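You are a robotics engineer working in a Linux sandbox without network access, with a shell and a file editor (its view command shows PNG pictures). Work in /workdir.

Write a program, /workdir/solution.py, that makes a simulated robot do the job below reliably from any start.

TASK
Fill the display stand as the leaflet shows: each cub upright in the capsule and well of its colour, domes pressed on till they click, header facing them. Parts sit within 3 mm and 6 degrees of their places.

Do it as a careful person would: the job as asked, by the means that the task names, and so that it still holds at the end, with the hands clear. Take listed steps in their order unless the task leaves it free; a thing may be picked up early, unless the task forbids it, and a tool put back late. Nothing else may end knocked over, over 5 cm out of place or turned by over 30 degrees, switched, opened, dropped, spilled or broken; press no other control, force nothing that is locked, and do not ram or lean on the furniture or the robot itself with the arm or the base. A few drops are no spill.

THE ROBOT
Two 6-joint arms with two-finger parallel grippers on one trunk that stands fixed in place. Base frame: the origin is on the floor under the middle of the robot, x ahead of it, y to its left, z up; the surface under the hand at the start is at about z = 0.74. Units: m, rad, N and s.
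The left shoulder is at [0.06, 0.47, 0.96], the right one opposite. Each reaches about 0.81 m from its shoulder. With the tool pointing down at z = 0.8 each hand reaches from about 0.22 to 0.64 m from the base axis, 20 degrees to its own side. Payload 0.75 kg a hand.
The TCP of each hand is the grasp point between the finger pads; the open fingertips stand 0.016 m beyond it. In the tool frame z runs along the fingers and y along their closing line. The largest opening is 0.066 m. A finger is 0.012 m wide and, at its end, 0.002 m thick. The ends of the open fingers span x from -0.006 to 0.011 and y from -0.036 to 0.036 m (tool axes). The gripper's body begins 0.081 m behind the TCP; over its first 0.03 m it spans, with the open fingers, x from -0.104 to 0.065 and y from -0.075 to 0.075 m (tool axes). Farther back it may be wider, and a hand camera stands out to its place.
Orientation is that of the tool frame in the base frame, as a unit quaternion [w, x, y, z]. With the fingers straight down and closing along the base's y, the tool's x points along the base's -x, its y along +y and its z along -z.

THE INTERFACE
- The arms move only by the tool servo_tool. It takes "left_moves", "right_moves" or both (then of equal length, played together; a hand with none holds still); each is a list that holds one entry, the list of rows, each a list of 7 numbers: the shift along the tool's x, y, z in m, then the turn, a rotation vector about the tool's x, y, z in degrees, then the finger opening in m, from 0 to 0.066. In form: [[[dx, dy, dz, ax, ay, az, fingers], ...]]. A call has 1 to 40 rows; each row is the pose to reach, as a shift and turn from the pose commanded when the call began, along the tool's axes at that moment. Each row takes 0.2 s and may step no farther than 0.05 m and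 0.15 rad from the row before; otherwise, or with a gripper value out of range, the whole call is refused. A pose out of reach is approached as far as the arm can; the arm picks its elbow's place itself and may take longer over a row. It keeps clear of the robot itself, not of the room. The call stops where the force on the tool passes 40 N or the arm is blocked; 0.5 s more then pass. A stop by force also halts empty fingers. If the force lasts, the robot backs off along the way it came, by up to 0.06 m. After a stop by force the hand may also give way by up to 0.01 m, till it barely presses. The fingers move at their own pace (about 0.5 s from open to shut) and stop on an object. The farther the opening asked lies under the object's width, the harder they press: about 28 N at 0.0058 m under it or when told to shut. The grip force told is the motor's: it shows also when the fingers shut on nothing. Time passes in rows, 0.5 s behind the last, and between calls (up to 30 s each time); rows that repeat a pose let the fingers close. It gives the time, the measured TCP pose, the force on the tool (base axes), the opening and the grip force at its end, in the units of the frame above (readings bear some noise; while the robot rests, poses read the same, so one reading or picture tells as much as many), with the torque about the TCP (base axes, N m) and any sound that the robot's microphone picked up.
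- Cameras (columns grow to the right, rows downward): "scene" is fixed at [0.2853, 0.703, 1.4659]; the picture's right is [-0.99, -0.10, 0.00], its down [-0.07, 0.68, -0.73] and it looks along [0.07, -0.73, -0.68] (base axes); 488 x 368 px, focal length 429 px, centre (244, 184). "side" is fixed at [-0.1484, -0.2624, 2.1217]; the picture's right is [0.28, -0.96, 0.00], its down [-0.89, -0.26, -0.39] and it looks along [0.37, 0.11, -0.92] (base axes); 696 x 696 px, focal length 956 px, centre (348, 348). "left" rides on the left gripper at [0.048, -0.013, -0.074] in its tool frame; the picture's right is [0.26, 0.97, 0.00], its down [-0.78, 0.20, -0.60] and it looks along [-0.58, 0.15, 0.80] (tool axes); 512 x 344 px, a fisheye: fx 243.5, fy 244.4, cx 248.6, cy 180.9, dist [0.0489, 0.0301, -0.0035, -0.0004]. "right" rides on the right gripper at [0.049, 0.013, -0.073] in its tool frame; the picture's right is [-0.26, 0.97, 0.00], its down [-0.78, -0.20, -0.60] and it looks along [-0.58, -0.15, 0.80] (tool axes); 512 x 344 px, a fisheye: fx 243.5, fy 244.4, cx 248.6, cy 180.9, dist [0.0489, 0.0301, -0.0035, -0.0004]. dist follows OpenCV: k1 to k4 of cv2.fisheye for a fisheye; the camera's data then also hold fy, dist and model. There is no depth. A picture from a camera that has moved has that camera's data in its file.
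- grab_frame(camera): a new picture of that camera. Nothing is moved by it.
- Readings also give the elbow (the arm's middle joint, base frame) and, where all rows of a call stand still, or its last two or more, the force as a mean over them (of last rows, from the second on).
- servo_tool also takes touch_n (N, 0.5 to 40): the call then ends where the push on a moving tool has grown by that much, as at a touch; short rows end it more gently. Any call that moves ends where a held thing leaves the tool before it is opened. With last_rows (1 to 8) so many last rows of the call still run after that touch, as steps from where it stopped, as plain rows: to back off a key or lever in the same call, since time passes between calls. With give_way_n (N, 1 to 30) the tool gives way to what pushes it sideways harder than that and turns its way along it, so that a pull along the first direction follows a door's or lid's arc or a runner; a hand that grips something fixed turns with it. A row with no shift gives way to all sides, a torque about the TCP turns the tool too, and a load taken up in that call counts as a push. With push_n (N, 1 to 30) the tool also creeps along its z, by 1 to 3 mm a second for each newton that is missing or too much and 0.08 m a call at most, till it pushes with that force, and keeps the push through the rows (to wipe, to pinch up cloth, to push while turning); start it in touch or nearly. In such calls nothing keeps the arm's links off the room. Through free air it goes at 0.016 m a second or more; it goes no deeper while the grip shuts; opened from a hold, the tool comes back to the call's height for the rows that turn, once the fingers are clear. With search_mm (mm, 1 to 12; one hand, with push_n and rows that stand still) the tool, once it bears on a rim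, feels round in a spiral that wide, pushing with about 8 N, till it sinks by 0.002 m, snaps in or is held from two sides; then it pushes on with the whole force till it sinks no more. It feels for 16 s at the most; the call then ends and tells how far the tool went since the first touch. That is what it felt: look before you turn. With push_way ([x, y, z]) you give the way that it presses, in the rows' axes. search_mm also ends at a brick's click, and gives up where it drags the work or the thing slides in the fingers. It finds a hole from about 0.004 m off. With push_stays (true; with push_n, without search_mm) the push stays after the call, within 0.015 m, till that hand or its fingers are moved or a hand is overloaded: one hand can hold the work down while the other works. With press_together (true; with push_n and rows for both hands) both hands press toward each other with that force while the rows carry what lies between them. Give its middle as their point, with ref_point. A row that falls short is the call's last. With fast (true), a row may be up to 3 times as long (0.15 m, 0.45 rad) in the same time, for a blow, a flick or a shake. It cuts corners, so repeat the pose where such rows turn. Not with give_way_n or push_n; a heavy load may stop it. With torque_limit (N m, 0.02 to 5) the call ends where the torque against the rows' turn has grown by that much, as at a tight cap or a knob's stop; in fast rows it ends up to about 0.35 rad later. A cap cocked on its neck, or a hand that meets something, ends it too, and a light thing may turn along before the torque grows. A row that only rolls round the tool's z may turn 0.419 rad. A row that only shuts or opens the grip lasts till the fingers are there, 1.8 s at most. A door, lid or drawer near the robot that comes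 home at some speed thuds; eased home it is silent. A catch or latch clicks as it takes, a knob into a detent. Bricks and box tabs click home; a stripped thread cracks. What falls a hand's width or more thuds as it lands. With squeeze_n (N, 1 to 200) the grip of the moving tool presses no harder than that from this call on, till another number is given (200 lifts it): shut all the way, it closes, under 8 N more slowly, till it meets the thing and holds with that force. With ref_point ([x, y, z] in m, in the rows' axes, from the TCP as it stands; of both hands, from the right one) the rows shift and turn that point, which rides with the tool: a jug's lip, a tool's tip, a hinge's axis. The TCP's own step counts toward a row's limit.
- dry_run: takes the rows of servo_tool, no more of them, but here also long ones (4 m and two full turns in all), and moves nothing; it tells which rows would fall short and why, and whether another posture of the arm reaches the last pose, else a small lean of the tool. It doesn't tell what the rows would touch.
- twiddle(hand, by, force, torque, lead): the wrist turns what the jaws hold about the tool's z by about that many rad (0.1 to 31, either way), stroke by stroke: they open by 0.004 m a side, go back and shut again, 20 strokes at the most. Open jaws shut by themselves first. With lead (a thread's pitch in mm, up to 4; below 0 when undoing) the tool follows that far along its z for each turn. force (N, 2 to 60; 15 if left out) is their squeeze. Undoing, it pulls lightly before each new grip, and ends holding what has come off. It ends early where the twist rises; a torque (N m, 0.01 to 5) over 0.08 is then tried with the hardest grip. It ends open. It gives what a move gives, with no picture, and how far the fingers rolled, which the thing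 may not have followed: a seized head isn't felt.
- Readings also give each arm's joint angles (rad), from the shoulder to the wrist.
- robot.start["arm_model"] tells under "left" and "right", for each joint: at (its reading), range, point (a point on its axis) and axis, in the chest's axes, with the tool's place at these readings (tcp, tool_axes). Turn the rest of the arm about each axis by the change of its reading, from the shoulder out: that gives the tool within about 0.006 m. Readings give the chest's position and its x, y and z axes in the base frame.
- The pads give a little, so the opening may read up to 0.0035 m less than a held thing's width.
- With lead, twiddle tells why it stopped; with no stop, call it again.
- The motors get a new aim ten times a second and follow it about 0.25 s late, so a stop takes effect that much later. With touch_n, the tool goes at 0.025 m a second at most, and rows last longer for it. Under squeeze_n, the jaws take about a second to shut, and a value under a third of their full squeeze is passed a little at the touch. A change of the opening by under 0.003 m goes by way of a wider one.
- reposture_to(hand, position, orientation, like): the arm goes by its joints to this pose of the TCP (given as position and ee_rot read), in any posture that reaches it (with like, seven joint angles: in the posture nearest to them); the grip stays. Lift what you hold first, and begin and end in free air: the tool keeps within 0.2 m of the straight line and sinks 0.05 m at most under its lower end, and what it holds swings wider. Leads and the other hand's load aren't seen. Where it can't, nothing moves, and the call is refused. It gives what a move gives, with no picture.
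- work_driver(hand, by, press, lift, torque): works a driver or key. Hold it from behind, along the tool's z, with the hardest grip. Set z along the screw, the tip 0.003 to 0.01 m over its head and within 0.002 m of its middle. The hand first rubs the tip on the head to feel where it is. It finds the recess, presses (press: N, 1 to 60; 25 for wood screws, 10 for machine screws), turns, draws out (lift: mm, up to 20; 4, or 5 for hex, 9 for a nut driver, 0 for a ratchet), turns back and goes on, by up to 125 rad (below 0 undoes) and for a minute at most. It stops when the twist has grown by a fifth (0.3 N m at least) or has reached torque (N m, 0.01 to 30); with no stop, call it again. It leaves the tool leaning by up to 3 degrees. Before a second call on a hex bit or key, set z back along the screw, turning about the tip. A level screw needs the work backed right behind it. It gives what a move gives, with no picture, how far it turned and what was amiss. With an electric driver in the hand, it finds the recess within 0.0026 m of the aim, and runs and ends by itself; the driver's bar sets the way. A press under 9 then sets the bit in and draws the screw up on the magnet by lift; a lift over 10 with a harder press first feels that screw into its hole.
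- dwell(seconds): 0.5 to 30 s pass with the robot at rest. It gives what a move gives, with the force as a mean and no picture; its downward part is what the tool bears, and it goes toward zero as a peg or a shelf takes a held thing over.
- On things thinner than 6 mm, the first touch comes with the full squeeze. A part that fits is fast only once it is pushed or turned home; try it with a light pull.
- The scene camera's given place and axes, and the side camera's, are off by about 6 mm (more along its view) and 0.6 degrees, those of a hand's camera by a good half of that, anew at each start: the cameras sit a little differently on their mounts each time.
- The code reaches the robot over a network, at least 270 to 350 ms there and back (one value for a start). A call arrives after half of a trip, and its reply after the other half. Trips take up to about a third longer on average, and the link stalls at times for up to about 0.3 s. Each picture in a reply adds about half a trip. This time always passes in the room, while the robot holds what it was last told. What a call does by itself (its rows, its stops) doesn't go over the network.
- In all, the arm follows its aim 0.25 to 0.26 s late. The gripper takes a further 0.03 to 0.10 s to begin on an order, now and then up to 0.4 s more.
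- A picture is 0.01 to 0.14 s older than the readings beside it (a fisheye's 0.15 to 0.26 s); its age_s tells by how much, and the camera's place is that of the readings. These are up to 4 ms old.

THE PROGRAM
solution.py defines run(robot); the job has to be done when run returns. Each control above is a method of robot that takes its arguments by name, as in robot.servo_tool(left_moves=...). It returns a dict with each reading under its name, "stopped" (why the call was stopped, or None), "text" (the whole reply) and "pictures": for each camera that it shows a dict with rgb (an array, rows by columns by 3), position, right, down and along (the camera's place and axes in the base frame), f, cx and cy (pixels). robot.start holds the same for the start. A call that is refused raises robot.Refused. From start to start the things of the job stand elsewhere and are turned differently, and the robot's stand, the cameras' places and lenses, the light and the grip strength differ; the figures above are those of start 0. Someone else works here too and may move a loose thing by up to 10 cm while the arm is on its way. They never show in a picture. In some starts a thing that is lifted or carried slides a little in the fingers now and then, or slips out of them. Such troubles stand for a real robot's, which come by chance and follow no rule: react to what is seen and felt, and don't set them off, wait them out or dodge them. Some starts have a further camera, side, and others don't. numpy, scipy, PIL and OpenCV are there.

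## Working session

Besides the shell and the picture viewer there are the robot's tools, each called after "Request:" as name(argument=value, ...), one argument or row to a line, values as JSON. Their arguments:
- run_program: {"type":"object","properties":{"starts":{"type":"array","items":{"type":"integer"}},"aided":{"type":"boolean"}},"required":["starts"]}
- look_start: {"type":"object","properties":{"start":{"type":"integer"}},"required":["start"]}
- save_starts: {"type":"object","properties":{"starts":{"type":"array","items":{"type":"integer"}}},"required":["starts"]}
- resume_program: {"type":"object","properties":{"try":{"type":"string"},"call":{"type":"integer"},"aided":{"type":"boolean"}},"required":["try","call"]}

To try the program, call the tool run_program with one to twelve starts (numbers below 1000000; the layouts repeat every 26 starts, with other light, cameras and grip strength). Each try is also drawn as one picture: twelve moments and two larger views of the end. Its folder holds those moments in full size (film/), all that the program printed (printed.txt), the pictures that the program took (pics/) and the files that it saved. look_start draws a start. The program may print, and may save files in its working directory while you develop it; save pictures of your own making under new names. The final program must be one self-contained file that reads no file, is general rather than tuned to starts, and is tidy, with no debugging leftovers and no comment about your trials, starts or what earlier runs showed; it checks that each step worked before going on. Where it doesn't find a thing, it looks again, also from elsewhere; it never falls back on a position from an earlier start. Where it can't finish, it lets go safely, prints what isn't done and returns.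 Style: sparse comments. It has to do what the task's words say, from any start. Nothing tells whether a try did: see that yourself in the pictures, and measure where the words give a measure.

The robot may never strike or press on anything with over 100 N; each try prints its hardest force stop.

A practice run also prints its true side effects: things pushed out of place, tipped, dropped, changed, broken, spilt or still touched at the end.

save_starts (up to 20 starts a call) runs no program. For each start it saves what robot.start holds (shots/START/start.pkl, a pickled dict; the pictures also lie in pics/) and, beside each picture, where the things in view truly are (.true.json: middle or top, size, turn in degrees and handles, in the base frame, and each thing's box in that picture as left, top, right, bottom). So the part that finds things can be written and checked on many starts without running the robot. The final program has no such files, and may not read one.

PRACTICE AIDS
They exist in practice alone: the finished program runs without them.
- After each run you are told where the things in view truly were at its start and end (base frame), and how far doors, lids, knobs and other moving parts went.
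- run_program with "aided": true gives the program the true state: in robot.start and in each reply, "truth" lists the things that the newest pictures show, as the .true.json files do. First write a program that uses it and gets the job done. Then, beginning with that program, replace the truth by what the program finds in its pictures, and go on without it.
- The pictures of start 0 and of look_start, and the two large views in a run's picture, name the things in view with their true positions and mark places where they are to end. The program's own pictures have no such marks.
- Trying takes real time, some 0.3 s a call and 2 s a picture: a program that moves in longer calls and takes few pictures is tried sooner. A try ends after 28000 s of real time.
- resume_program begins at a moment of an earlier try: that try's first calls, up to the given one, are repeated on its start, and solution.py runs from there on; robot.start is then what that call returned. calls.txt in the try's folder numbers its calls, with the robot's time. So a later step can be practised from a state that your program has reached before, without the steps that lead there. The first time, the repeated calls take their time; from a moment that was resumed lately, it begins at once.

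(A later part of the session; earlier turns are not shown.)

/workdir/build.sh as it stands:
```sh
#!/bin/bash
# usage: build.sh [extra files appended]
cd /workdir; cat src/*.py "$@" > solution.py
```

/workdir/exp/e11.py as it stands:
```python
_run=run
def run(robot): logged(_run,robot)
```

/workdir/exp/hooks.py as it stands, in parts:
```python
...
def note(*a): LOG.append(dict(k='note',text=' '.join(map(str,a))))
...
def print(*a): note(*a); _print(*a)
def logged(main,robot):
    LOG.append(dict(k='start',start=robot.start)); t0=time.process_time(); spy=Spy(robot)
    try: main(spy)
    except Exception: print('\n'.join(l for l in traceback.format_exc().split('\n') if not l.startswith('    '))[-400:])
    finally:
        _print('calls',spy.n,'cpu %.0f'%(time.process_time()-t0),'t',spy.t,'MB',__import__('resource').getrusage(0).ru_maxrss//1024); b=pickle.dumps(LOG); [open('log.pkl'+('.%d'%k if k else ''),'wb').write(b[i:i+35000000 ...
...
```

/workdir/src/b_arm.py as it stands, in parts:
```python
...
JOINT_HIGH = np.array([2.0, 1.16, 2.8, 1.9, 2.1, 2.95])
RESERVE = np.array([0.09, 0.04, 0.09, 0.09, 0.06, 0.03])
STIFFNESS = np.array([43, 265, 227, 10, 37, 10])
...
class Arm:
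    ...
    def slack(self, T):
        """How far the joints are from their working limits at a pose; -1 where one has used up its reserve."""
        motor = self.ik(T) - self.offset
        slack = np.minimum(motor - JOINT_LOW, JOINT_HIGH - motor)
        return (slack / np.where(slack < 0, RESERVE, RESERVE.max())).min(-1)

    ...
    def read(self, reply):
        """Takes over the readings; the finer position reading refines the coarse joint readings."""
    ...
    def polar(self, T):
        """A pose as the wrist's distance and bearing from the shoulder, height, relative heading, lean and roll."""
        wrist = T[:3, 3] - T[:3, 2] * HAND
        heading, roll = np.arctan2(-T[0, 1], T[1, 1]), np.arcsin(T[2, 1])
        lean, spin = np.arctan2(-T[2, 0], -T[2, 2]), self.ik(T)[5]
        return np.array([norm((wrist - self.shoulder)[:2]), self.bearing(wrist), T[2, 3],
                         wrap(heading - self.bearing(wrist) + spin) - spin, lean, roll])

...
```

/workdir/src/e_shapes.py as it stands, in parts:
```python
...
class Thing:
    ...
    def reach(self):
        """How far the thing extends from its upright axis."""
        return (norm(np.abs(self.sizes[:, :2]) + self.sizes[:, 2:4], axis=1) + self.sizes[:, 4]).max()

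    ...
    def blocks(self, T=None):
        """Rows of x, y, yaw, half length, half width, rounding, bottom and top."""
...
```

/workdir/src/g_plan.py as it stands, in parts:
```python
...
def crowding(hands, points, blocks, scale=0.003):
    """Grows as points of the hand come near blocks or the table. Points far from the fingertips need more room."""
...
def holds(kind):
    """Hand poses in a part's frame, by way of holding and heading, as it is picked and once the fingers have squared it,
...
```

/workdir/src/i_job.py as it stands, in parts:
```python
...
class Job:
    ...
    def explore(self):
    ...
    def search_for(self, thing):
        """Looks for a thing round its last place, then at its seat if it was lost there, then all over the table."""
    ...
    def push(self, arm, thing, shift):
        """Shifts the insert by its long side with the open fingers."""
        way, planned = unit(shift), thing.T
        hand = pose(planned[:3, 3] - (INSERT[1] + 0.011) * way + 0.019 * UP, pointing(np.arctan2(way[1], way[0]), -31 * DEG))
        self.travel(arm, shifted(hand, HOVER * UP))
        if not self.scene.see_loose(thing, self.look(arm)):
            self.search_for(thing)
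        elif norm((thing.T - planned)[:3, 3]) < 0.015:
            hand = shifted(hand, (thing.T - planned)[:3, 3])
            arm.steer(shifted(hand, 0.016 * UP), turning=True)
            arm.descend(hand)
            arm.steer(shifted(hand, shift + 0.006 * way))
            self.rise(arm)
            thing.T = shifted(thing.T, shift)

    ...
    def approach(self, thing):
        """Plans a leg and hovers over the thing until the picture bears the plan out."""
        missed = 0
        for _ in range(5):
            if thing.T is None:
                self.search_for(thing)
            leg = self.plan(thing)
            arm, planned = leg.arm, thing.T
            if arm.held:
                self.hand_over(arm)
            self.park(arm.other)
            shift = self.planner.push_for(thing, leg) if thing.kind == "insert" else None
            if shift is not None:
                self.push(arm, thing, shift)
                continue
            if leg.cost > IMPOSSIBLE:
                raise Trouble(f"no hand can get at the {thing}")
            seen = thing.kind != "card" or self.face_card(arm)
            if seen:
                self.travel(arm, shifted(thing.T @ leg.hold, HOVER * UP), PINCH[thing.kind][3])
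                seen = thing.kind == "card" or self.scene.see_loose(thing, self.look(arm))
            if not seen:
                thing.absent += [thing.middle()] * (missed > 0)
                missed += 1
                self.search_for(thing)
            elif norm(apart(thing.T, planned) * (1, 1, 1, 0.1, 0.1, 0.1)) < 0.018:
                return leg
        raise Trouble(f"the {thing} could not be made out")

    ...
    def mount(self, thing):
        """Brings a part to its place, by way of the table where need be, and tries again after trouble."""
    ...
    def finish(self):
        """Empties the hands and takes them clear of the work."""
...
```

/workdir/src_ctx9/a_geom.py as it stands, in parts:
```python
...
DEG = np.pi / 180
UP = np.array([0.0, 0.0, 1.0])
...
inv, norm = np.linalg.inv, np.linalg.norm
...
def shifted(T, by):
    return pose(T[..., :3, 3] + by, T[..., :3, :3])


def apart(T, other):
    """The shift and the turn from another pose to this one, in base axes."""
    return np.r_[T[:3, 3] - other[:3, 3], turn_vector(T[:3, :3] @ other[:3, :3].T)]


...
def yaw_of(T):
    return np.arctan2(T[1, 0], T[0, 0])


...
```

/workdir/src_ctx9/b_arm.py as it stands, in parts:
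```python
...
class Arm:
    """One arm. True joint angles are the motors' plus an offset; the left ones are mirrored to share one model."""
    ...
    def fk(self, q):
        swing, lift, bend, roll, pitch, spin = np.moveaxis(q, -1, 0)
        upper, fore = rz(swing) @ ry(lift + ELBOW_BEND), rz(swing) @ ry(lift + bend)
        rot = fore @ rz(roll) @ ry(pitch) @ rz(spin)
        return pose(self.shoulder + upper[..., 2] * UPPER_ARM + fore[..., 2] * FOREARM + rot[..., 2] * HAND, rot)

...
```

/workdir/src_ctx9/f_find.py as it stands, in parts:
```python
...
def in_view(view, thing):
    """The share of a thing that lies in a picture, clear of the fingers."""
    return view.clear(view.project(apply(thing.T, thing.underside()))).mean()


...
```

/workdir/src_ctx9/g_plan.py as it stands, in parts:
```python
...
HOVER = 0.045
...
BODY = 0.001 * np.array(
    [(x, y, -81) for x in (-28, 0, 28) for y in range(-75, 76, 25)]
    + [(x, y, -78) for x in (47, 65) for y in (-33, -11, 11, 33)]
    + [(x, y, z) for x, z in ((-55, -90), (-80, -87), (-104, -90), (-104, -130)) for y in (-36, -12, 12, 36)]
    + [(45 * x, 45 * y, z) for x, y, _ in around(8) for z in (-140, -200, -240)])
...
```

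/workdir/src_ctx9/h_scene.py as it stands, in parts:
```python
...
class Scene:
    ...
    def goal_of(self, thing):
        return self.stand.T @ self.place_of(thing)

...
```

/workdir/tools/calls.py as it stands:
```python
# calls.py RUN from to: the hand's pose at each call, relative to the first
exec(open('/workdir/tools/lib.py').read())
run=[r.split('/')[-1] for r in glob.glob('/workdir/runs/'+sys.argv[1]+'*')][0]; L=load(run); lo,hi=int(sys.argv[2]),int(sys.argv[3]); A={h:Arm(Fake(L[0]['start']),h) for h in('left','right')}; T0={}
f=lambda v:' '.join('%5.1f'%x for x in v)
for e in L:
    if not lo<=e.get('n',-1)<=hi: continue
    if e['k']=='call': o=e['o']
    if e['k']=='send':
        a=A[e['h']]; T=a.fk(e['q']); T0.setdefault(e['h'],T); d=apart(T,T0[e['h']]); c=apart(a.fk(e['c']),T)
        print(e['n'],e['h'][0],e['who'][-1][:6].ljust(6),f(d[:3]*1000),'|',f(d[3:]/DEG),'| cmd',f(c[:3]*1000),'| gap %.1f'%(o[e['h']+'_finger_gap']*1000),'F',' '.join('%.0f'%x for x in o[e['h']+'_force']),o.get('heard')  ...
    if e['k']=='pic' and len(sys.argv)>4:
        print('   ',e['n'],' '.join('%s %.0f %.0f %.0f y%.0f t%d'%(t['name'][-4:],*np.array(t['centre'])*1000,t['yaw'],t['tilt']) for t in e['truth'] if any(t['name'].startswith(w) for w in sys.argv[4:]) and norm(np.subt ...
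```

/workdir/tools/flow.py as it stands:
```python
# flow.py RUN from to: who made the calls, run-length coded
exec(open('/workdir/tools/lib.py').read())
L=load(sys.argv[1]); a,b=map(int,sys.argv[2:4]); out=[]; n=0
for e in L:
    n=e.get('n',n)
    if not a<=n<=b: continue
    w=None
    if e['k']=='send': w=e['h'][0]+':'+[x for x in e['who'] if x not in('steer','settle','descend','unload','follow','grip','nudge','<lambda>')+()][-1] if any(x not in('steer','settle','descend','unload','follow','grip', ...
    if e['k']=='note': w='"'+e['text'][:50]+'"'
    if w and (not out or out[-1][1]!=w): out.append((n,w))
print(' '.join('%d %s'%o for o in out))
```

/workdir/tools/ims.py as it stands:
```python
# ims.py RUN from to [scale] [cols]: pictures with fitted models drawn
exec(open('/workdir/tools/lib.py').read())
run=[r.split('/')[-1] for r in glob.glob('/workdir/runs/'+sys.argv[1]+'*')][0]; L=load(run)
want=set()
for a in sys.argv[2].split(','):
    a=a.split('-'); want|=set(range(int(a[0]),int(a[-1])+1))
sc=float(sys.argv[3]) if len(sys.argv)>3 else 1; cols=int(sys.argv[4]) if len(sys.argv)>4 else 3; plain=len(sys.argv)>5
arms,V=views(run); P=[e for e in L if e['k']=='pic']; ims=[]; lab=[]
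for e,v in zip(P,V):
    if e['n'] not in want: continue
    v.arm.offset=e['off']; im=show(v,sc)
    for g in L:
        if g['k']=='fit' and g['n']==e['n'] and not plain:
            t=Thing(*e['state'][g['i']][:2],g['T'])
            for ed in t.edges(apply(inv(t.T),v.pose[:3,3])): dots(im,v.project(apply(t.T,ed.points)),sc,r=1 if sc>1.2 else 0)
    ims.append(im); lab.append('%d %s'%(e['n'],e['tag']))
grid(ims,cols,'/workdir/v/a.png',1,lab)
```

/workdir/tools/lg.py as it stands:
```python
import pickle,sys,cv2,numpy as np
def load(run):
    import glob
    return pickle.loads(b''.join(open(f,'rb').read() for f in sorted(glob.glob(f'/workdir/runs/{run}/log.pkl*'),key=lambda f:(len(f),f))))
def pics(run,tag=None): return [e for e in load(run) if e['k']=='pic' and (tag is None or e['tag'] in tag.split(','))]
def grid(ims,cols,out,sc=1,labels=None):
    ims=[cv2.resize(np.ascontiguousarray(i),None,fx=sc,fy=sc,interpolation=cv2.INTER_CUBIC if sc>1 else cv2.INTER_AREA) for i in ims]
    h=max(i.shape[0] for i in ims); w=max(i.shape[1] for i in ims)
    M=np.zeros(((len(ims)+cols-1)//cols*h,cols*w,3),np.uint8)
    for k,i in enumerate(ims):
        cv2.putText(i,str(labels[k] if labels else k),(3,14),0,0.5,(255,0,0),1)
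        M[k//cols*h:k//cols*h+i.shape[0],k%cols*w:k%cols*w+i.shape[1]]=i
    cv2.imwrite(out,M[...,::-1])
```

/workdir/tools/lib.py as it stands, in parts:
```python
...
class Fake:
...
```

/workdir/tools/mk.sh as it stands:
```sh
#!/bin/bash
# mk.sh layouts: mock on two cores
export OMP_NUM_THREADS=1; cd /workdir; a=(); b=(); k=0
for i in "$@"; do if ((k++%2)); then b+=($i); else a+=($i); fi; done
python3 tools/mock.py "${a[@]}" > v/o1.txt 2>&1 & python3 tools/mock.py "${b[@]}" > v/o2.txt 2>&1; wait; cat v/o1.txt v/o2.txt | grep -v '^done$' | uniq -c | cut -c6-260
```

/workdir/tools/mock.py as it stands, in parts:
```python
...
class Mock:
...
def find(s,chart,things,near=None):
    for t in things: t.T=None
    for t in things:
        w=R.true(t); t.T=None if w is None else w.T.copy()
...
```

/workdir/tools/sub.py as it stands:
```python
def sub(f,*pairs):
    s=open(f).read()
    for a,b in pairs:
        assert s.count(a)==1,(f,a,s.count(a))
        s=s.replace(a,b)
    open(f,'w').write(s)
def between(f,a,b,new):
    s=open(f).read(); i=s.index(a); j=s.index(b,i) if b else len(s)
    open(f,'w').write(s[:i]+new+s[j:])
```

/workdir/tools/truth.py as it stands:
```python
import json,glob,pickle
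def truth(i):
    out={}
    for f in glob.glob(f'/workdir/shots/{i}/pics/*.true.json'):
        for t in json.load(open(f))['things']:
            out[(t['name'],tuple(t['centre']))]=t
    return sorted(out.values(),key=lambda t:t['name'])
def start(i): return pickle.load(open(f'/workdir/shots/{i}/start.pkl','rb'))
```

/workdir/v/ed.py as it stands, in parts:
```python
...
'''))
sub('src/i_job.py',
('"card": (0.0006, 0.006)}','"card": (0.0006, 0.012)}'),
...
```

```bash
cd /workdir && export OMP_NUM_THREADS=1; sed -i 's/thing.underside()/thing.hull()/' src/f_find.py; WHY=1 tools/mk.sh 9 23 12 22| grep -v "^ *[0-9]* [0-9]* n " | cut -c1-200; cat > /tmp/a.py <<'E'
exec(open('/workdir/tools/lib.py').read())
L=load('034_start9'); A={h:Arm(Fake(L[0]['start']),h) for h in('left','right')}
for e in L:
    if e['k']=='pic': A[e['h']].offset=e['off']
    if e['k']=='send' and 'take' in e['who']:
        a=A[e['h']]; H=a.fk(e['q']+a.offset)
        print(e['n'],e['h'],np.round(H[:3,3],3),np.round(a.polar(H)/(1,DEG,1,DEG,DEG,DEG),2),e['q'],a.slack(H).round(2))
E
python /tmp/a.py | head -7
```

```text
 1   pink cub at [0.63  0.001 0.758] pick 263 place 0 | lean 53 slack 0.23 strain 2 fing 0 body 260 stand 71 insert 100
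 1   card at [0.643 0.186 0.801] pick 0 place 0 | lean 5 slack -0.58 strain 4 fing 0 body 0 holder -25 cub tray 118
 1   pink cub at [0.63  0.001 0.758] pick 263 place 0 | lean 53 slack 0.23 strain 2 fing 0 body 260 stand 71 insert 100
 1 no hand can get at the pink cub
 1   pink cub at [0.63  0.001 0.758] pick 263 place 0 | lean 53 slack 0.23 strain 2 fing 0 body 260 stand 71 insert 100
 1 no hand can get at the pink cub
 1   pink cub at [0.63  0.001 0.758] pick 263 place 0 | lean 53 slack 0.23 strain 2 fing 0 body 260 stand 71 insert 100
 1 no hand can get at the pink cub
 1   pink cub at [0.63  0.001 0.758] pick 263 place 0 | lean 53 slack 0.23 strain 2 fing 0 body 260 stand 71 insert 100
 1 no hand can get at the pink cub
 1   pink cub at [0.63  0.001 0.758] pick 263 place 0 | lean 53 slack 0.23 strain 2 fing 0 body 260 stand 71 insert 100
 1 no hand can get at the pink cub
 1   pink cub at [0.63  0.001 0.758] pick 263 place 0 | lean 53 slack 0.23 strain 2 fing 0 body 260 stand 71 insert 100
 1 no hand can get at the pink cub
 1   pink cub at [0.63  0.001 0.758] pick 263 place 0 | lean 53 slack 0.23 strain 2 fing 0 body 260 stand 71 insert 100
 1 no hand can get at the pink cub
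 1   pink cub at [0.63  0.001 0.758] pick 263 place 0 | lean 53 slack 0.23 strain 2 fing 0 body 260 stand 71 insert 100
 1 no hand can get at the pink cub
 1 the pink cub could not be put in place
 1 not done: pink cub, blue cub, yellow cub, pink dome, blue dome, yellow dome, card
 1   yellow cub at [0.59  0.051 0.758] pick 28 place 0 | lean -30 slack 0.20 strain 2 fing 0 body 27 card 81 stand 94
 1   yellow dome at [0.593 0.065 0.755] pick 97 place 0 | lean -22 slack -0.89 strain 5 fing 0 body 91 stand 54 insert 60
 1   yellow cub at [0.764 0.267 0.758] pick 191 place 1 | lean 53 slack 0.91 strain 1 fing 0 body 187 holder 124 card 146
 1   card at [0.615 0.273 0.801] pick 0 place 0 | lean 20 slack 0.28 strain 1 fing 0 body 0 holder -24 cub tray 68
 1   yellow cub at [0.764 0.267 0.758] pick 7 place 4 | lean 60 slack -0.13 strain 2 fing 0 body 1 holder 124 cub tray 216
 1   yellow dome at [ 0.608 -0.337  0.759] pick 0 place 4 | lean -15 slack 4.74 strain 0 fing 0 body 0 cup tray 26 stand 244
49 right [0.352 0.007 0.764] [   0.48   53.55    0.76 -144.75  -25.99    0.78] [0.92  0.774 1.48  0.534 0.525 2.19 ] 2.5
80 right [ 0.342 -0.173  0.765] [  0.44  62.44   0.76  67.87 -37.58   0.69] [ 1.075  0.72   1.689 -0.621  1.098 -0.728] 4.89
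112 right [ 0.484 -0.311  0.77 ] [  0.45  10.7    0.77 -90.64 -22.66  -0.9 ] [0.172 0.661 1.664 0.568 0.868 1.279] 5.55
136 right [ 0.347 -0.482  0.766] [  0.32   4.48   0.77  44.96 -14.3    0.35] [ 0.063  0.38   2.215 -0.204  0.716 -0.541] 4.62
164 right [ 0.62  -0.004  0.769] [ 0.58 38.2   0.77  7.65 47.48  0.16] [ 0.652  1.214  0.714  0.312  0.372 -0.291] -1.35
184 left [ 0.353 -0.002  0.767] [  0.48 -51.04   0.77 135.35 -29.81  -0.39] [-0.885  0.772  1.498 -0.71   0.555 -1.799] 2.84
216 left [0.418 0.366 0.771] [  0.48  -7.48   0.77  26.92 -37.46  -0.4 ] [-0.125  0.789  1.511 -0.319  1.412 -0.3  ] 4.13
```

```bash
cd /workdir && export OMP_NUM_THREADS=1; sed -i 's/RESERVE = np.array(\[0.09, 0.04,/RESERVE = np.array([0.09, 0.09,/' src/b_arm.py; cat > /tmp/a.py <<'E'
import sys; sys.argv=sys.argv[:1]
exec(open('/workdir/tools/mock.py').read())
for run in glob.glob('/workdir/runs/034*'):
    L=load(run.split('/')[-1]); o={e['h']:e['off'] for e in L if e['k']=='pic'}; print(o['left'].round(2),o['right'].round(2),L[0]['start']['chest position'],Arm(Fake(L[0]['start']),'left').shoulder)
i=9; R=Mock(i); R.legs=[]; job=Job(R); job.explore(); S=job.scene; P=job.planner
for t in (S.insert,*S.cups): t.T=S.goal_of(t); t.mounted=True
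t=S.cubs[0]; H=t.T@holds('cub')[0]; bl=P.blocks(t,t.T)
print(S.stand.T[:3,3],yaw_of(S.stand.T)/DEG)
for k,a in enumerate(job.arms):
    sl=np.minimum(a.slack(H),a.slack(shifted(H,.054*UP)))
    for w in range(11,18):
        js=np.argsort(-sl[w])[:5]; js.sort()
        print(a.side,-45+7.5*w,' '.join('%d:%.1f/%.0f'%(j*10,sl[w,j],crowding(H[w,j][None],BODY,bl)[0]) for j in js))
E
python /tmp/a.py
```

```text
[ 0.02 -0.01  0.   -0.05  0.03 -0.03] [-0.01 -0.01  0.01  0.04  0.02 -0.01] [-0.0002, -0.0001, 0.9599] [0.06 0.47 0.96]
[-0.01 -0.   -0.   -0.01 -0.01  0.05] [-0.   -0.01  0.01 -0.04  0.03  0.04] [-0.0001, 0.0, 0.9602] [0.06 0.47 0.96]
[-0.02 -0.    0.    0.03 -0.01 -0.04] [ 0.   -0.01  0.01 -0.05  0.02  0.  ] [-0.0001, -0.0001, 0.9598] [0.06 0.47 0.96]
[-0.01 -0.01  0.01  0.03  0.03 -0.04] [ 0.01 -0.    0.01 -0.05  0.03 -0.04] [0.0001, 0.0001, 0.9599] [0.06 0.47 0.96]
[ 0.02 -0.01  0.   -0.05 -0.01  0.01] [-0.01 -0.01  0.01  0.03 -0.02  0.03] [0.0002, 0.0, 0.9599] [0.06 0.47 0.96]
[ 0.03 -0.01  0.   -0.07 -0.    0.01] [-0.01 -0.01 -0.    0.04 -0.    0.  ] [-0.0, 0.0, 0.9599] [0.06 0.47 0.96]
[ 0.01 -0.01  0.02  0.    0.03 -0.05] [-0.02 -0.01  0.01  0.05  0.03 -0.05] [0.0001, 0.0, 0.9599] [0.06 0.47 0.96]
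[-0.03  0.01 -0.01  0.05 -0.04  0.03] [-0.01 -0.01  0.   -0.01 -0.    0.01] [-0.0, 0.0001, 0.96] [0.06 0.47 0.96]
[ 0.515 -0.025  0.74 ] -88.0
left 37.5 0:-5.8/0 10:-5.8/0 20:-5.8/0 30:-5.8/0 40:-5.8/37
left 45.0 0:-5.8/0 110:-2.4/389 120:-1.5/232 130:-1.8/520 140:-3.5/234
left 52.5 100:-1.4/890 110:-0.6/441 120:-0.9/472 130:-0.4/963 140:-0.9/892
left 60.0 100:-1.0/1181 110:-0.8/561 130:-2.5/2651 140:-0.6/4282 150:-1.6/4507
left 67.5 90:-2.5/1238 100:-1.1/2772 110:-2.4/18212 140:-0.7/125593 150:-1.6/124252
left 75.0 0:-5.8/111845 90:-2.8/113421 100:-1.5/114380 140:-3.6/250233 150:-2.0/229489
left 82.5 0:-5.8/113123 90:-3.6/201510 100:-3.4/127071 140:-5.6/377327 150:-2.7/265476
right 37.5 0:-5.8/0 10:-5.8/0 20:-5.8/0 30:-5.8/0 40:-5.8/37
right 45.0 0:-5.8/0 190:-2.5/58 200:-1.7/58 210:-2.1/0 220:-4.5/0
right 52.5 180:-1.4/483 190:-0.6/1085 200:-0.9/260 210:-0.5/4 220:-1.1/1
right 60.0 180:-1.0/4513 190:-1.1/4174 210:-2.2/706 220:-0.8/8 230:-1.9/3
right 67.5 170:-2.4/118494 180:-1.1/124710 190:-2.9/121764 220:-0.8/10303 230:-1.9/985
right 75.0 70:-5.8/196203 170:-2.7/226252 180:-1.6/232561 220:-3.0/119458 230:-2.2/113255
right 82.5 70:-5.8/226747 170:-3.5/242896 180:-3.8/321434 220:-5.1/152981 230:-2.9/120341
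```

```bash
cd /workdir && export OMP_NUM_THREADS=1; cat > exp/e15.py <<'E'
_sh=Job.slide_home; IN=[0,0]
def sh(self,arm):
    IN[0]+=1; note('in')
    return IN[1]>=7 and _sh(self,arm)
Job.slide_home=sh
_lo=Job.lower
def lo(self,*a):
    IN[1]+=1; return _lo(self,*a)
Job.lower=lo
def work(robot):
    job=Job(robot)
    try:
        job.explore()
        job.mount(job.scene.card)
    except Trouble as t: print(t)
    print('in',IN)
    job.finish()
def run(robot): logged(work,robot)
E
tools/mk.sh 9 17; ./build.sh exp/hooks.py exp/e15.py
```

```text
 1 9 n 372 slack -0.51 pcubR20 ycubL4 carL27 passl99 legs 14 15s 53/30 -22/0 -38/0 -22/0 -22/0
 1 17 n 459 slack -0.59 pcubL552 carL17 pcubL17 passl99 pcubR6 passr99 bcubL10 passl99 bcubL4 ycubL4 pdomR6 passr99 legs 19 30s 60/0 -45/10 -22/0 -22/0 -45/10 -30/0 -30/0
```

Request:
run_program(
  starts=[9,5,20,22],
  aided=true,
)

```text
start 9: the program ran to its end; ended at 399 s after 173 calls; force stops 0; side effects: none; picture: runs/035_start9/film.png
truly, at the start (base frame, m): display stand middle [0.515, -0.025, 0.759], turned -88.0 degrees; well insert middle [0.356, 0.018, 0.747], turned -91.0 degrees; header card middle [0.643, 0.186, 0.801], turned -120.0 degrees; pink capsule cup middle [0.354, -0.178, 0.751], turned -18.0 degrees; pink cub middle [0.63, 0.001, 0.758], turned -162.0 degrees; blue capsule cup middle [0.49, -0.3, 0.755], turned 12.0 degrees; blue cub middle [0.416, 0.363, 0.758], turned -161.0 degrees; yellow capsule cup middle [0.352, -0.485, 0.751], turned -12.0 degrees; yellow cub middle [0.482, 0.356, 0.758], turned 149.0 degrees; capsule dome middle [0.299, -0.294, 0.755], turned 62.0 degrees; capsule dome middle [0.492, -0.486, 0.755], turned 149.0 degrees; capsule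 dome middle [0.693, -0.35, 0.755], turned 77.0 degrees; capsule tray middle [0.49, -0.35, 0.748], turned -90.0 degrees; cub tray middle [0.47, 0.2, 0.748], turned -90.0 degrees; card holder middle [0.642, 0.187, 0.752], turned -120.0 degrees
truly, at the end (base frame, m): display stand middle [0.517, -0.021, 0.759], turned -87.0 degrees; well insert middle [0.356, 0.018, 0.747], turned -91.0 degrees; header card middle [0.553, -0.02, 0.803], turned -87.0 degrees; pink capsule cup middle [0.354, -0.178, 0.751], turned -18.0 degrees; pink cub middle [0.63, 0.001, 0.758], turned -162.0 degrees; blue capsule cup middle [0.49, -0.3, 0.755], turned 12.0 degrees; blue cub middle [0.416, 0.363, 0.758], turned -161.0 degrees; yellow capsule cup middle [0.352, -0.485, 0.751], turned -12.0 degrees; yellow cub middle [0.482, 0.356, 0.758], turned 149.0 degrees; capsule dome middle [0.299, -0.294, 0.755], turned 62.0 degrees; capsule dome middle [0.492, -0.486, 0.755], turned 149.0 degrees; capsule dome middle [0.693, -0.35, 0.755], turned 77.0 degrees; road wheel middle [0.455, 0.599, 0.751], turned -90.0 degrees; collar middle [0.454, 0.658, 0.75], turned -90.0 degrees; capsule tray middle [0.49, -0.35, 0.748], turned -90.0 degrees; drive gear middle [0.522, 0.595, 0.757], turned 30.0 degrees
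the card would not go into its seat
in [6, 7]
calls 173 cpu 28 t 399.0 MB 320

start 5: the program ran to its end; ended at 394 s after 181 calls; force stops 0; side effects: none; picture: runs/035_start5/film.png
truly, at the start (base frame, m): display stand middle [0.489, 0.004, 0.759], turned 50.0 degrees; well insert middle [0.333, 0.003, 0.747], turned -94.0 degrees; header card middle [0.561, 0.296, 0.801], turned -61.0 degrees; pink capsule cup middle [0.525, -0.163, 0.751], turned -1.0 degrees; pink cub middle [0.264, -0.012, 0.758], turned 92.0 degrees; blue capsule cup middle [0.621, -0.426, 0.751], turned -168.0 degrees; blue cub middle [0.439, 0.299, 0.762], turned -173.0 degrees; yellow capsule cup middle [0.365, -0.367, 0.755], turned -47.0 degrees; yellow cub middle [0.379, 0.258, 0.762], turned -105.0 degrees; capsule dome middle [0.277, -0.204, 0.755], turned -105.0 degrees; capsule dome middle [0.377, -0.162, 0.755], turned 142.0 degrees; capsule dome middle [0.363, -0.267, 0.759], turned -106.0 degrees; cub tray middle [0.408, 0.251, 0.748], turned -86.0 degrees; card holder middle [0.559, 0.296, 0.752], turned -61.0 degrees; capsule tray middle [0.44, -0.3, 0.748], turned -90.0 degrees; leaflet middle [0.773, -0.058, 0.873], turned -101.0 degrees
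truly, at the end (base frame, m): display stand middle [0.493, 0.011, 0.759], turned 49.0 degrees; well insert middle [0.333, 0.003, 0.747], turned -94.0 degrees; header card middle [0.466, 0.034, 0.803], turned 49.0 degrees; pink capsule cup middle [0.525, -0.163, 0.751], turned -1.0 degrees; pink cub middle [0.264, -0.012, 0.758], turned 92.0 degrees; blue capsule cup middle [0.621, -0.426, 0.751], turned -168.0 degrees; blue cub middle [0.439, 0.299, 0.762], turned -173.0 degrees; yellow capsule cup middle [0.365, -0.367, 0.755], turned -47.0 degrees; yellow cub middle [0.379, 0.258, 0.762], turned -105.0 degrees; capsule dome middle [0.277, -0.204, 0.755], turned -105.0 degrees; capsule dome middle [0.377, -0.162, 0.755], turned 142.0 degrees; capsule dome middle [0.363, -0.267, 0.759], turned -106.0 degrees; road wheel middle [0.405, 0.649, 0.751], turned -90.0 degrees; collar middle [0.404, 0.708, 0.75], turned -90.0 degrees; drive gear middle [0.472, 0.645, 0.757], turned 30.0 degrees; gear tray middle [0.44, 0.705, 0.748], turned -90.0 degrees
the fingers met something over the card
the card would not go into its seat
in [7, 7]
calls 181 cpu 29 t 393.9 MB 320

start 20: the program ran to its end; ended at 380 s after 175 calls; force stops 0; side effects: none; picture: runs/035_start20/film.png
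truly, at the start (base frame, m): display stand middle [0.47, -0.019, 0.759], turned -85.0 degrees; well insert middle [0.312, 0.037, 0.747], turned 95.0 degrees; header card middle [0.646, 0.246, 0.801], turned -112.0 degrees; pink capsule cup middle [0.44, -0.262, 0.755], turned -90.0 degrees; pink cub middle [0.582, 0.037, 0.758], turned 63.0 degrees; blue capsule cup middle [0.375, -0.436, 0.751], turned -56.0 degrees; blue cub middle [0.532, 0.157, 0.758], turned 3.0 degrees; yellow capsule cup middle [0.44, -0.174, 0.751], turned -175.0 degrees; yellow cub middle [0.304, 0.299, 0.758], turned -56.0 degrees; capsule dome middle [0.364, -0.338, 0.759], turned -90.0 degrees; capsule dome middle [0.307, -0.148, 0.755], turned 139.0 degrees; capsule dome middle [0.486, -0.36, 0.759], turned -96.0 degrees; capsule tray middle [0.44, -0.3, 0.748], turned -90.0 degrees; cub tray middle [0.42, 0.25, 0.748], turned -90.0 degrees; leaflet middle [0.76, -0.128, 0.873], turned -83.0 degrees; card holder middle [0.645, 0.246, 0.752], turned -112.0 degrees
truly, at the end (base frame, m): display stand middle [0.47, -0.018, 0.759], turned -85.0 degrees; well insert middle [0.312, 0.037, 0.747], turned 95.0 degrees; header card middle [0.506, -0.015, 0.803], turned -85.0 degrees; pink capsule cup middle [0.44, -0.262, 0.755], turned -90.0 degrees; pink cub middle [0.582, 0.037, 0.758], turned 63.0 degrees; blue capsule cup middle [0.375, -0.436, 0.751], turned -56.0 degrees; blue cub middle [0.532, 0.157, 0.758], turned 3.0 degrees; yellow capsule cup middle [0.44, -0.174, 0.751], turned -175.0 degrees; yellow cub middle [0.304, 0.299, 0.758], turned -56.0 degrees; capsule dome middle [0.364, -0.338, 0.759], turned -90.0 degrees; capsule dome middle [0.307, -0.148, 0.755], turned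 139.0 degrees; capsule dome middle [0.486, -0.36, 0.759], turned -96.0 degrees; road wheel middle [0.405, 0.649, 0.751], turned -90.0 degrees; collar middle [0.404, 0.708, 0.75], turned -90.0 degrees; drive gear middle [0.472, 0.645, 0.757], turned 30.0 degrees; capsule tray middle [0.44, -0.3, 0.748], turned -90.0 degrees
the fingers met something over the card
the card would not go into its seat
in [7, 7]
calls 175 cpu 30 t 379.5 MB 316

start 22: the program ran to its end; ended at 439 s after 199 calls; force stops 0; side effects: none; picture: runs/035_start22/film.png
truly, at the start (base frame, m): display stand middle [0.558, -0.004, 0.759], turned 45.0 degrees; well insert middle [0.37, -0.015, 0.747], turned -93.0 degrees; header card middle [0.615, 0.273, 0.801], turned -100.0 degrees; pink capsule cup middle [0.329, -0.178, 0.751], turned 106.0 degrees; pink cub middle [0.352, 0.204, 0.758], turned -173.0 degrees; blue capsule cup middle [0.615, -0.161, 0.751], turned 72.0 degrees; blue cub middle [0.514, 0.177, 0.762], turned 3.0 degrees; yellow capsule cup middle [0.439, -0.329, 0.755], turned 94.0 degrees; yellow cub middle [0.764, 0.267, 0.758], turned -110.0 degrees; capsule dome middle [0.458, -0.175, 0.755], turned 109.0 degrees; capsule dome middle [0.529, -0.288, 0.759], turned 145.0 degrees; capsule dome middle [0.608, -0.337, 0.759], turned -15.0 degrees; capsule tray middle [0.511, -0.336, 0.748], turned -94.0 degrees; cub tray middle [0.494, 0.24, 0.748], turned -85.0 degrees
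truly, at the end (base frame, m): display stand middle [0.562, 0.003, 0.759], turned 43.0 degrees; well insert middle [0.37, -0.015, 0.747], turned -93.0 degrees; header card middle [0.537, 0.028, 0.803], turned 43.0 degrees; pink capsule cup middle [0.329, -0.178, 0.751], turned 106.0 degrees; pink cub middle [0.352, 0.204, 0.758], turned -173.0 degrees; blue capsule cup middle [0.615, -0.161, 0.751], turned 72.0 degrees; blue cub middle [0.514, 0.177, 0.762], turned 3.0 degrees; yellow capsule cup middle [0.439, -0.329, 0.755], turned 94.0 degrees; yellow cub middle [0.764, 0.267, 0.758], turned -110.0 degrees; capsule dome middle [0.458, -0.175, 0.755], turned 109.0 degrees; capsule dome middle [0.529, -0.288, 0.759], turned 145.0 degrees; capsule dome middle [0.608, -0.337, 0.759], turned -15.0 degrees; road wheel middle [0.455, 0.649, 0.751], turned -90.0 degrees; drive gear middle [0.522, 0.645, 0.757], turned 30.0 degrees; capsule tray middle [0.511, -0.336, 0.748], turned -94.0 degrees; gear tray middle [0.49, 0.705, 0.748], turned -90.0 degrees
the right arm was stopped on its way
the card would not go into its seat
in [8, 8]
calls 199 cpu 30 t 438.8 MB 323
```

```bash
cd /workdir && export OMP_NUM_THREADS=1; for s in 5 20 22; do python tools/flow.py 035_start$s 40 300 | cut -c1-900; done; python tools/calls.py 035_start5 44 53 header | cut -c1-150; python tools/calls.py 035_start20 44 53 header| cut -c1-150
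```

```text
40 r:travel 42 l:travel 45 l:pick 51 l:rise 52 "the fingers met something over the card" 53 l:travel 56 l:pick 59 l:take 60 l:pick 61 l:rise 65 l:travel 66 r:travel 69 r:hand_over 72 r:take 73 l:hand_over 75 l:travel 76 r:travel 77 l:travel 81 r:glide 88 r:sink 91 "in" 92 r:put_in 93 r:glide 96 r:sink 99 "in" 100 r:put_in 101 r:glide 105 r:sink 108 "in" 109 r:put_in 110 r:glide 118 r:sink 121 "in" 122 r:put_in 122 "the card would not go into its seat" 123 r:rise 125 l:travel 126 r:travel 127 l:travel 131 r:glide 143 r:sink 146 "in" 147 r:put_in 148 r:glide 151 r:sink 154 "in" 155 r:put_in 156 r:glide 169 r:sink 171 "in" 172 r:slide_home 174 "slid [0.7 0.1 0.3 0.1]" 175 r:release 176 r:rise 179 "placed card [1.1 0.  0.5 0.2]" 179 "in [7, 7]" 180 l:travel 181 r:travel
40 r:travel 42 l:travel 45 l:pick 51 l:rise 52 "the fingers met something over the card" 53 l:travel 56 l:pick 60 l:take 61 l:pick 62 l:rise 65 l:travel 66 r:travel 69 r:hand_over 72 r:take 73 l:hand_over 75 l:travel 78 r:travel 79 l:travel 83 r:glide 89 r:sink 92 "in" 93 r:put_in 94 r:glide 97 r:sink 99 "in" 100 r:put_in 101 r:glide 107 r:sink 109 "in" 110 r:put_in 111 r:glide 117 r:sink 119 "in" 120 r:put_in 120 "the card would not go into its seat" 121 r:rise 123 l:travel 124 r:travel 125 l:travel 129 r:glide 136 r:sink 142 "in" 143 r:put_in 144 r:glide 150 r:sink 152 "in" 153 r:put_in 154 r:glide 158 r:sink 163 r:lower 165 "in" 166 r:slide_home 168 "slid [ 1.   0.   0.3 -0. ]" 169 r:release 170 r:rise 173 "placed card [ 1.   0.   0.  -0.1]" 173 "in [7, 7]" 174 l:travel 175 r:travel
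40 r:travel 42 l:travel 45 l:pick 48 l:take 49 l:pick 50 l:rise 54 l:travel 55 r:travel 65 "the right arm was stopped on its way" 66 l:rise 68 r:travel 69 l:travel 70 r:travel 73 r:hand_over 76 r:take 77 l:hand_over 79 l:travel 80 r:travel 81 l:travel 85 r:glide 91 r:sink 94 "in" 95 r:put_in 96 r:glide 103 r:sink 106 "in" 107 r:put_in 108 r:glide 118 r:sink 120 "in" 121 r:put_in 122 r:glide 125 r:sink 128 "in" 129 r:put_in 129 "the card would not go into its seat" 130 r:rise 132 l:travel 133 r:travel 134 l:travel 138 r:glide 145 r:sink 148 "in" 149 r:put_in 150 r:glide 153 r:sink 156 "in" 157 r:put_in 158 r:glide 164 r:sink 170 "in" 171 r:slide_home 173 "slid [ 5.2 12.2  7.6  0.1]" 174 r:take 175 r:put_in 176 r:glide 187 r:sink 189 "in" 190 r:slide_home 192 "slid [1.3 0.  0.4 0.2]" 193 r:release 194 r:rise 197 "placed card [1.7 0.  0.6 0.2]" 197 "in [8, 8]" 198 l:travel 199 r:travel
44 l follow   0.0   0.0   0.0 |   0.0   0.0   0.0 | cmd   2.7   4.8  -1.5 | gap 30.1 F -18 8 -2  
45 l steer   -0.0   6.0 -36.3 |   0.8  -0.1  -0.9 | cmd   2.5   4.7  -1.6 | gap 30.1 F -12 5 1  
    46 card 561 296 801 y-61 t2
47 l steer    4.8   4.4 -43.8 |   1.0   0.1  -0.8 | cmd   2.1   2.1  -0.9 | gap 30.1 F -18 7 -0  
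48 l unload   5.6   4.1 -42.6 |   1.0  -0.1  -0.8 | cmd   3.7   1.0   8.4 | gap 30.1 F 0 0 -2  
49 l steer    5.0   3.3 -43.5 |   1.1  -0.1  -0.8 | cmd   0.9  -0.3  11.0 | gap 30.1 F 18 -7 -3  
50 l unload   7.5   2.4 -37.5 |   0.8  -0.6  -0.7 | cmd   2.0   1.6   3.7 | gap 30.1 F -13 6 -1  
51 l steer   10.2   1.0 -16.6 |   0.7  -0.9  -0.6 | cmd   0.6   2.0   0.1 | gap 30.1 F -19 7 -1  
52 l steer    5.8   2.9   0.7 |   1.1  -0.1  -0.5 | cmd   3.8   2.1  14.9 | gap 30.1 F 6 -2 -4  
53 l follow -94.0 -24.2  39.2 | -13.1 -39.2  84.0 | cmd  -1.0   0.7   5.6 | gap 66.0 F 10 -6 -2  
44 l follow   0.0   0.0   0.0 |   0.0   0.0   0.0 | cmd   0.6  -0.5   8.1 | gap 29.9 F 4 -1 0  
45 l steer   -4.5   1.9 -20.5 |   0.6  -1.2  -1.0 | cmd   5.4  -2.4  23.1 | gap 29.9 F 0 1 -5  
    46 card 643 247 801 y-112 t2
47 l steer    4.2  -2.6 -30.1 |  -0.6  -3.9  -1.2 | cmd  -1.0   4.0  -4.0 | gap 29.9 F 0 0 3  
48 l unload   6.0  -3.1 -28.6 |  -0.7  -4.3  -1.2 | cmd   4.2   0.9  12.8 | gap 29.9 F -8 3 -3  
49 l steer    2.5  -1.9 -30.9 |  -0.8  -4.5  -1.5 | cmd   3.5   4.9  15.2 | gap 29.9 F 24 -10 -1  
50 l unload   6.8  -3.3 -25.8 |  -1.1  -5.6  -1.5 | cmd   1.8   1.7   9.2 | gap 29.9 F 13 -4 -0  
51 l steer    6.0  -2.5 -16.0 |  -0.8  -4.8  -1.3 | cmd   4.0   1.3  16.8 | gap 29.9 F 4 -1 -4  
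52 l steer    7.7  -5.5  24.2 |  -1.7  -5.7  -2.1 | cmd   3.4   3.8  21.6 | gap 29.9 F -1 -0 -6  
53 l follow -90.3  20.8  34.8 |  13.9 -10.9 -84.6 | cmd   0.8   4.2   8.1 | gap 65.9 F 12 -6 -2  
```

```bash
cd /workdir && export OMP_NUM_THREADS=1; cat > tools/joints.py <<'E'
# joints.py RUN from to: joints and reply remarks at each move
exec(open('/workdir/tools/lib.py').read())
L=load(sys.argv[1]); a,b=map(int,sys.argv[2:4]); A={h:Arm(Fake(L[0]['start']),h) for h in('left','right')}
for e in L:
    if not a<=e.get('n',-1)<=b: continue
    if e['k']=='call': o=e['o']
    if e['k']=='send':
        H=A[e['h']].fk(e['q']); print(e['n'],e['h'][0],e['who'][-1],H[:3,3],e['q'].round(2),'cmd',(e['c']-e['q']).round(2),*[l[l.find('(row'):][:90] if '(row' in l else l[:90] for l in o['text'].split('\n') if not l.startswith(('time','left_','right_','chest','right j','left j'))])
E
python tools/joints.py 035_start20 44 60; python tools/joints.py 035_start22 54 73;  python tools/ims.py 035_start20 46,57 1 2 plain
```

```text
44 l follow [0.654 0.267 0.871] [-0.37  1.11  0.38  0.12  1.49 -1.55] cmd [-0.   -0.04  0.06  0.01 -0.03  0.  ]
45 l steer [0.65  0.269 0.851] [-0.37  1.01  0.63  0.14  1.31 -1.56] cmd [-0.01 -0.03 -0.01  0.02 -0.01 -0.01]
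47 l steer [0.658 0.265 0.841] [-0.37  1.02  0.66  0.14  1.22 -1.57] cmd [-0.   -0.    0.02  0.02 -0.01 -0.01]
48 l unload [0.66  0.264 0.842] [-0.37  1.02  0.65  0.14  1.23 -1.56] cmd [-0.   -0.02  0.    0.01 -0.01 -0.01]
49 l steer [0.656 0.266 0.84 ] [-0.37  1.    0.71  0.14  1.19 -1.57] cmd [ 0.01 -0.03  0.01  0.01 -0.01 -0.  ]
50 l unload [0.661 0.264 0.845] [-0.37  1.    0.7   0.14  1.18 -1.57] cmd [-0.   -0.02  0.    0.01 -0.   -0.  ]
51 l steer [0.66  0.265 0.855] [-0.37  1.    0.65  0.14  1.24 -1.56] cmd [ 0.   -0.02 -0.01  0.01  0.    0.  ]
52 l steer [0.662 0.262 0.895] [-0.37  0.98  0.57  0.13  1.32 -1.53] cmd [ 0.   -0.04  0.01  0.02 -0.01 -0.  ]
53 l follow [0.564 0.288 0.906] [-0.33  0.45  1.51 -0.04  0.81  0.03] cmd [ 0.   -0.02  0.01  0.01 -0.01 -0.  ]
55 l follow [0.66  0.287 0.876] [-0.33  0.93  0.72  0.13  1.23 -1.54] cmd [ 0.01 -0.01  0.01  0.02 -0.02 -0.01]
56 l steer [0.666 0.294 0.849] [-0.33  0.95  0.78  0.15  1.13 -1.57] cmd [ 0.01 -0.01  0.03  0.02 -0.02 -0.01]
58 l steer [0.663 0.295 0.832] [-0.33  0.95  0.83  0.16  1.08 -1.58] cmd [ 0.   -0.01  0.02  0.02 -0.02 -0.01]
59 l steer [0.663 0.296 0.832] [-0.33  0.97  0.8   0.15  1.11 -1.58] cmd [ 0.   -0.    0.    0.01 -0.01 -0.  ]
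60 l grip [0.664 0.296 0.833] [-0.32  0.97  0.8   0.16  1.11 -1.58] cmd [ 0.   -0.    0.01  0.01 -0.01 -0.01]
54 l follow [0.315 0.122 0.913] [-1.03  0.44  1.46  0.2   1.42 -2.43] cmd [-0.01 -0.02  0.    0.    0.01 -0.01]
55 r follow [0.144 0.041 1.024] [ 1.64  0.48  1.14 -0.63  1.47  1.51] cmd [ 0.   -0.   -0.    0.01 -0.   -0.  ]
57 r follow [ 0.27  -0.011  1.017] [ 1.15  0.32  1.31 -0.03  1.23 -0.14] cmd [ 0.  0. -0. -0. -0. -0.] (row 35: the arm would meet the other arm; short by 0.015 m and 0.0 rad)
58 r grip [ 0.27  -0.011  1.017] [ 1.15  0.32  1.31 -0.03  1.23 -0.14] cmd [ 0. -0. -0. -0. -0. -0.]
59 r nudge [ 0.27  -0.013  1.032] [ 1.15  0.32  1.26 -0.03  1.3  -0.14] cmd [ 0.   -0.   -0.01  0.    0.   -0.  ]
60 r follow [ 0.277 -0.014  1.017] [ 1.13  0.32  1.3  -0.02  1.25 -0.14] cmd [ 0.  0. -0. -0.  0.  0.] (row 24: the arm would meet the other arm; short by 0.018 m and 0.0 rad)
61 r grip [ 0.277 -0.014  1.017] [ 1.13  0.32  1.3  -0.02  1.25 -0.14] cmd [ 0. -0. -0. -0.  0.  0.]
62 r nudge [ 0.277 -0.015  1.033] [ 1.13  0.32  1.24 -0.02  1.31 -0.15] cmd [ 0.   -0.   -0.01  0.    0.    0.  ]
63 r follow [ 0.277 -0.014  1.016] [ 1.14  0.32  1.3  -0.02  1.25 -0.15] cmd [ 0. -0.  0. -0.  0.  0.] (row 24: the arm would meet the other arm; short by 0.017 m and 0.0 rad)
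64 r grip [ 0.277 -0.014  1.016] [ 1.13  0.32  1.3  -0.02  1.25 -0.15] cmd [ 0. -0. -0. -0. -0.  0.]
65 r nudge [ 0.276 -0.016  1.03 ] [ 1.13  0.32  1.25 -0.02  1.31 -0.15] cmd [ 0.   -0.   -0.02 -0.    0.    0.  ]
66 l steer [0.314 0.12  0.932] [-1.03  0.43  1.41  0.2   1.49 -2.43] cmd [-0.   -0.01 -0.    0.    0.    0.  ]
67 l steer [0.315 0.121 0.933] [-1.03  0.44  1.41  0.2   1.49 -2.42] cmd [ 0.01 -0.01 -0.   -0.    0.    0.01]
68 r follow [ 0.264 -0.504  1.024] [-0.13 -0.5   2.16 -0.03  1.48 -0.13] cmd [ 0.   -0.02 -0.   -0.02  0.02  0.02]
69 l follow [0.397 0.099 0.915] [-0.94  0.53  1.3   0.27  1.29 -1.58] cmd [ 0.    0.    0.    0.01 -0.    0.  ]
70 r follow [ 0.424 -0.069  1.018] [ 0.66  0.54  1.02  0.5   1.44 -1.28] cmd [-0.   -0.01 -0.   -0.   -0.01 -0.  ]
72 r follow [0.257 0.026 0.972] [ 1.36  0.36  1.5  -0.59  0.92  1.11] cmd [-0.    0.   -0.01 -0.   -0.   -0.  ]
73 r steer [0.279 0.041 0.942] [ 1.32  0.45  1.47 -0.6   0.84  1.1 ] cmd [-0.01  0.   -0.01 -0.01 -0.    0.02]
```

View /workdir/v/a.png

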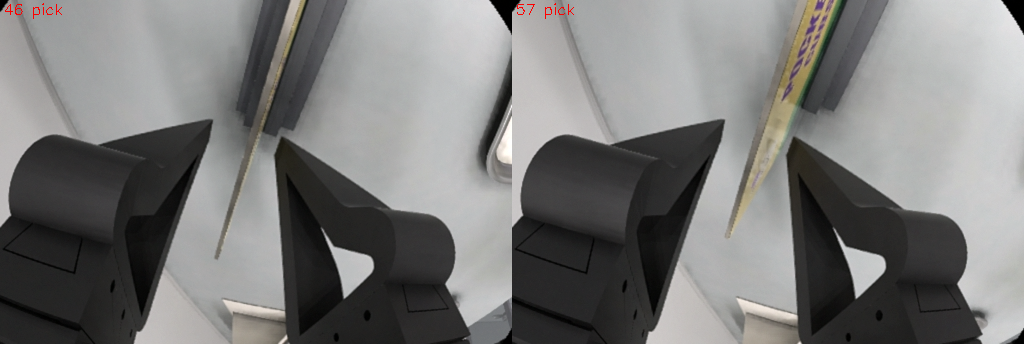

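```bash
cd /workdir && export OMP_NUM_THREADS=1; cat > /tmp/p.py <<'E'
import sys; sys.path.insert(0,'/workdir/tools')
from sub import *
sub('src/i_job.py',
('''        """Plans a leg and hovers over the thing until the picture bears the plan out."""
        missed = 0
        for _ in range(5):
''','''        """Plans a leg and hovers over the thing until the picture bears the plan out, closely at the edge of reach."""
        missed = 0
        for closely in (0.002, 0.004, 0.008, 0.018, 0.018):
'''),
('''                self.search_for(thing)
            elif norm(apart(thing.T, planned) * (1, 1, 1, 0.1, 0.1, 0.1)) < 0.018:
                return leg
''','''                self.search_for(thing)
                continue
            strained = arm.slack(shifted(thing.T @ leg.hold, HOVER * UP)) < -1
            if norm(apart(thing.T, planned) * (1, 1, 1, 0.1, 0.1, 0.1)) < (closely if strained else 0.018):
                return leg
'''))
E
python /tmp/p.py; tools/mk.sh 1 20; ./build.sh exp/hooks.py exp/e11.py
```

```text
 1 1 n 326 slack 0.68  legs 11 15s -22/0 -22/0 -22/0
 1 20 n 392 slack -0.14 pcubL7 ycubL4 carL18 passl99 legs 14 25s -30/90 -22/0 -30/0 -22/0 -22/0
```

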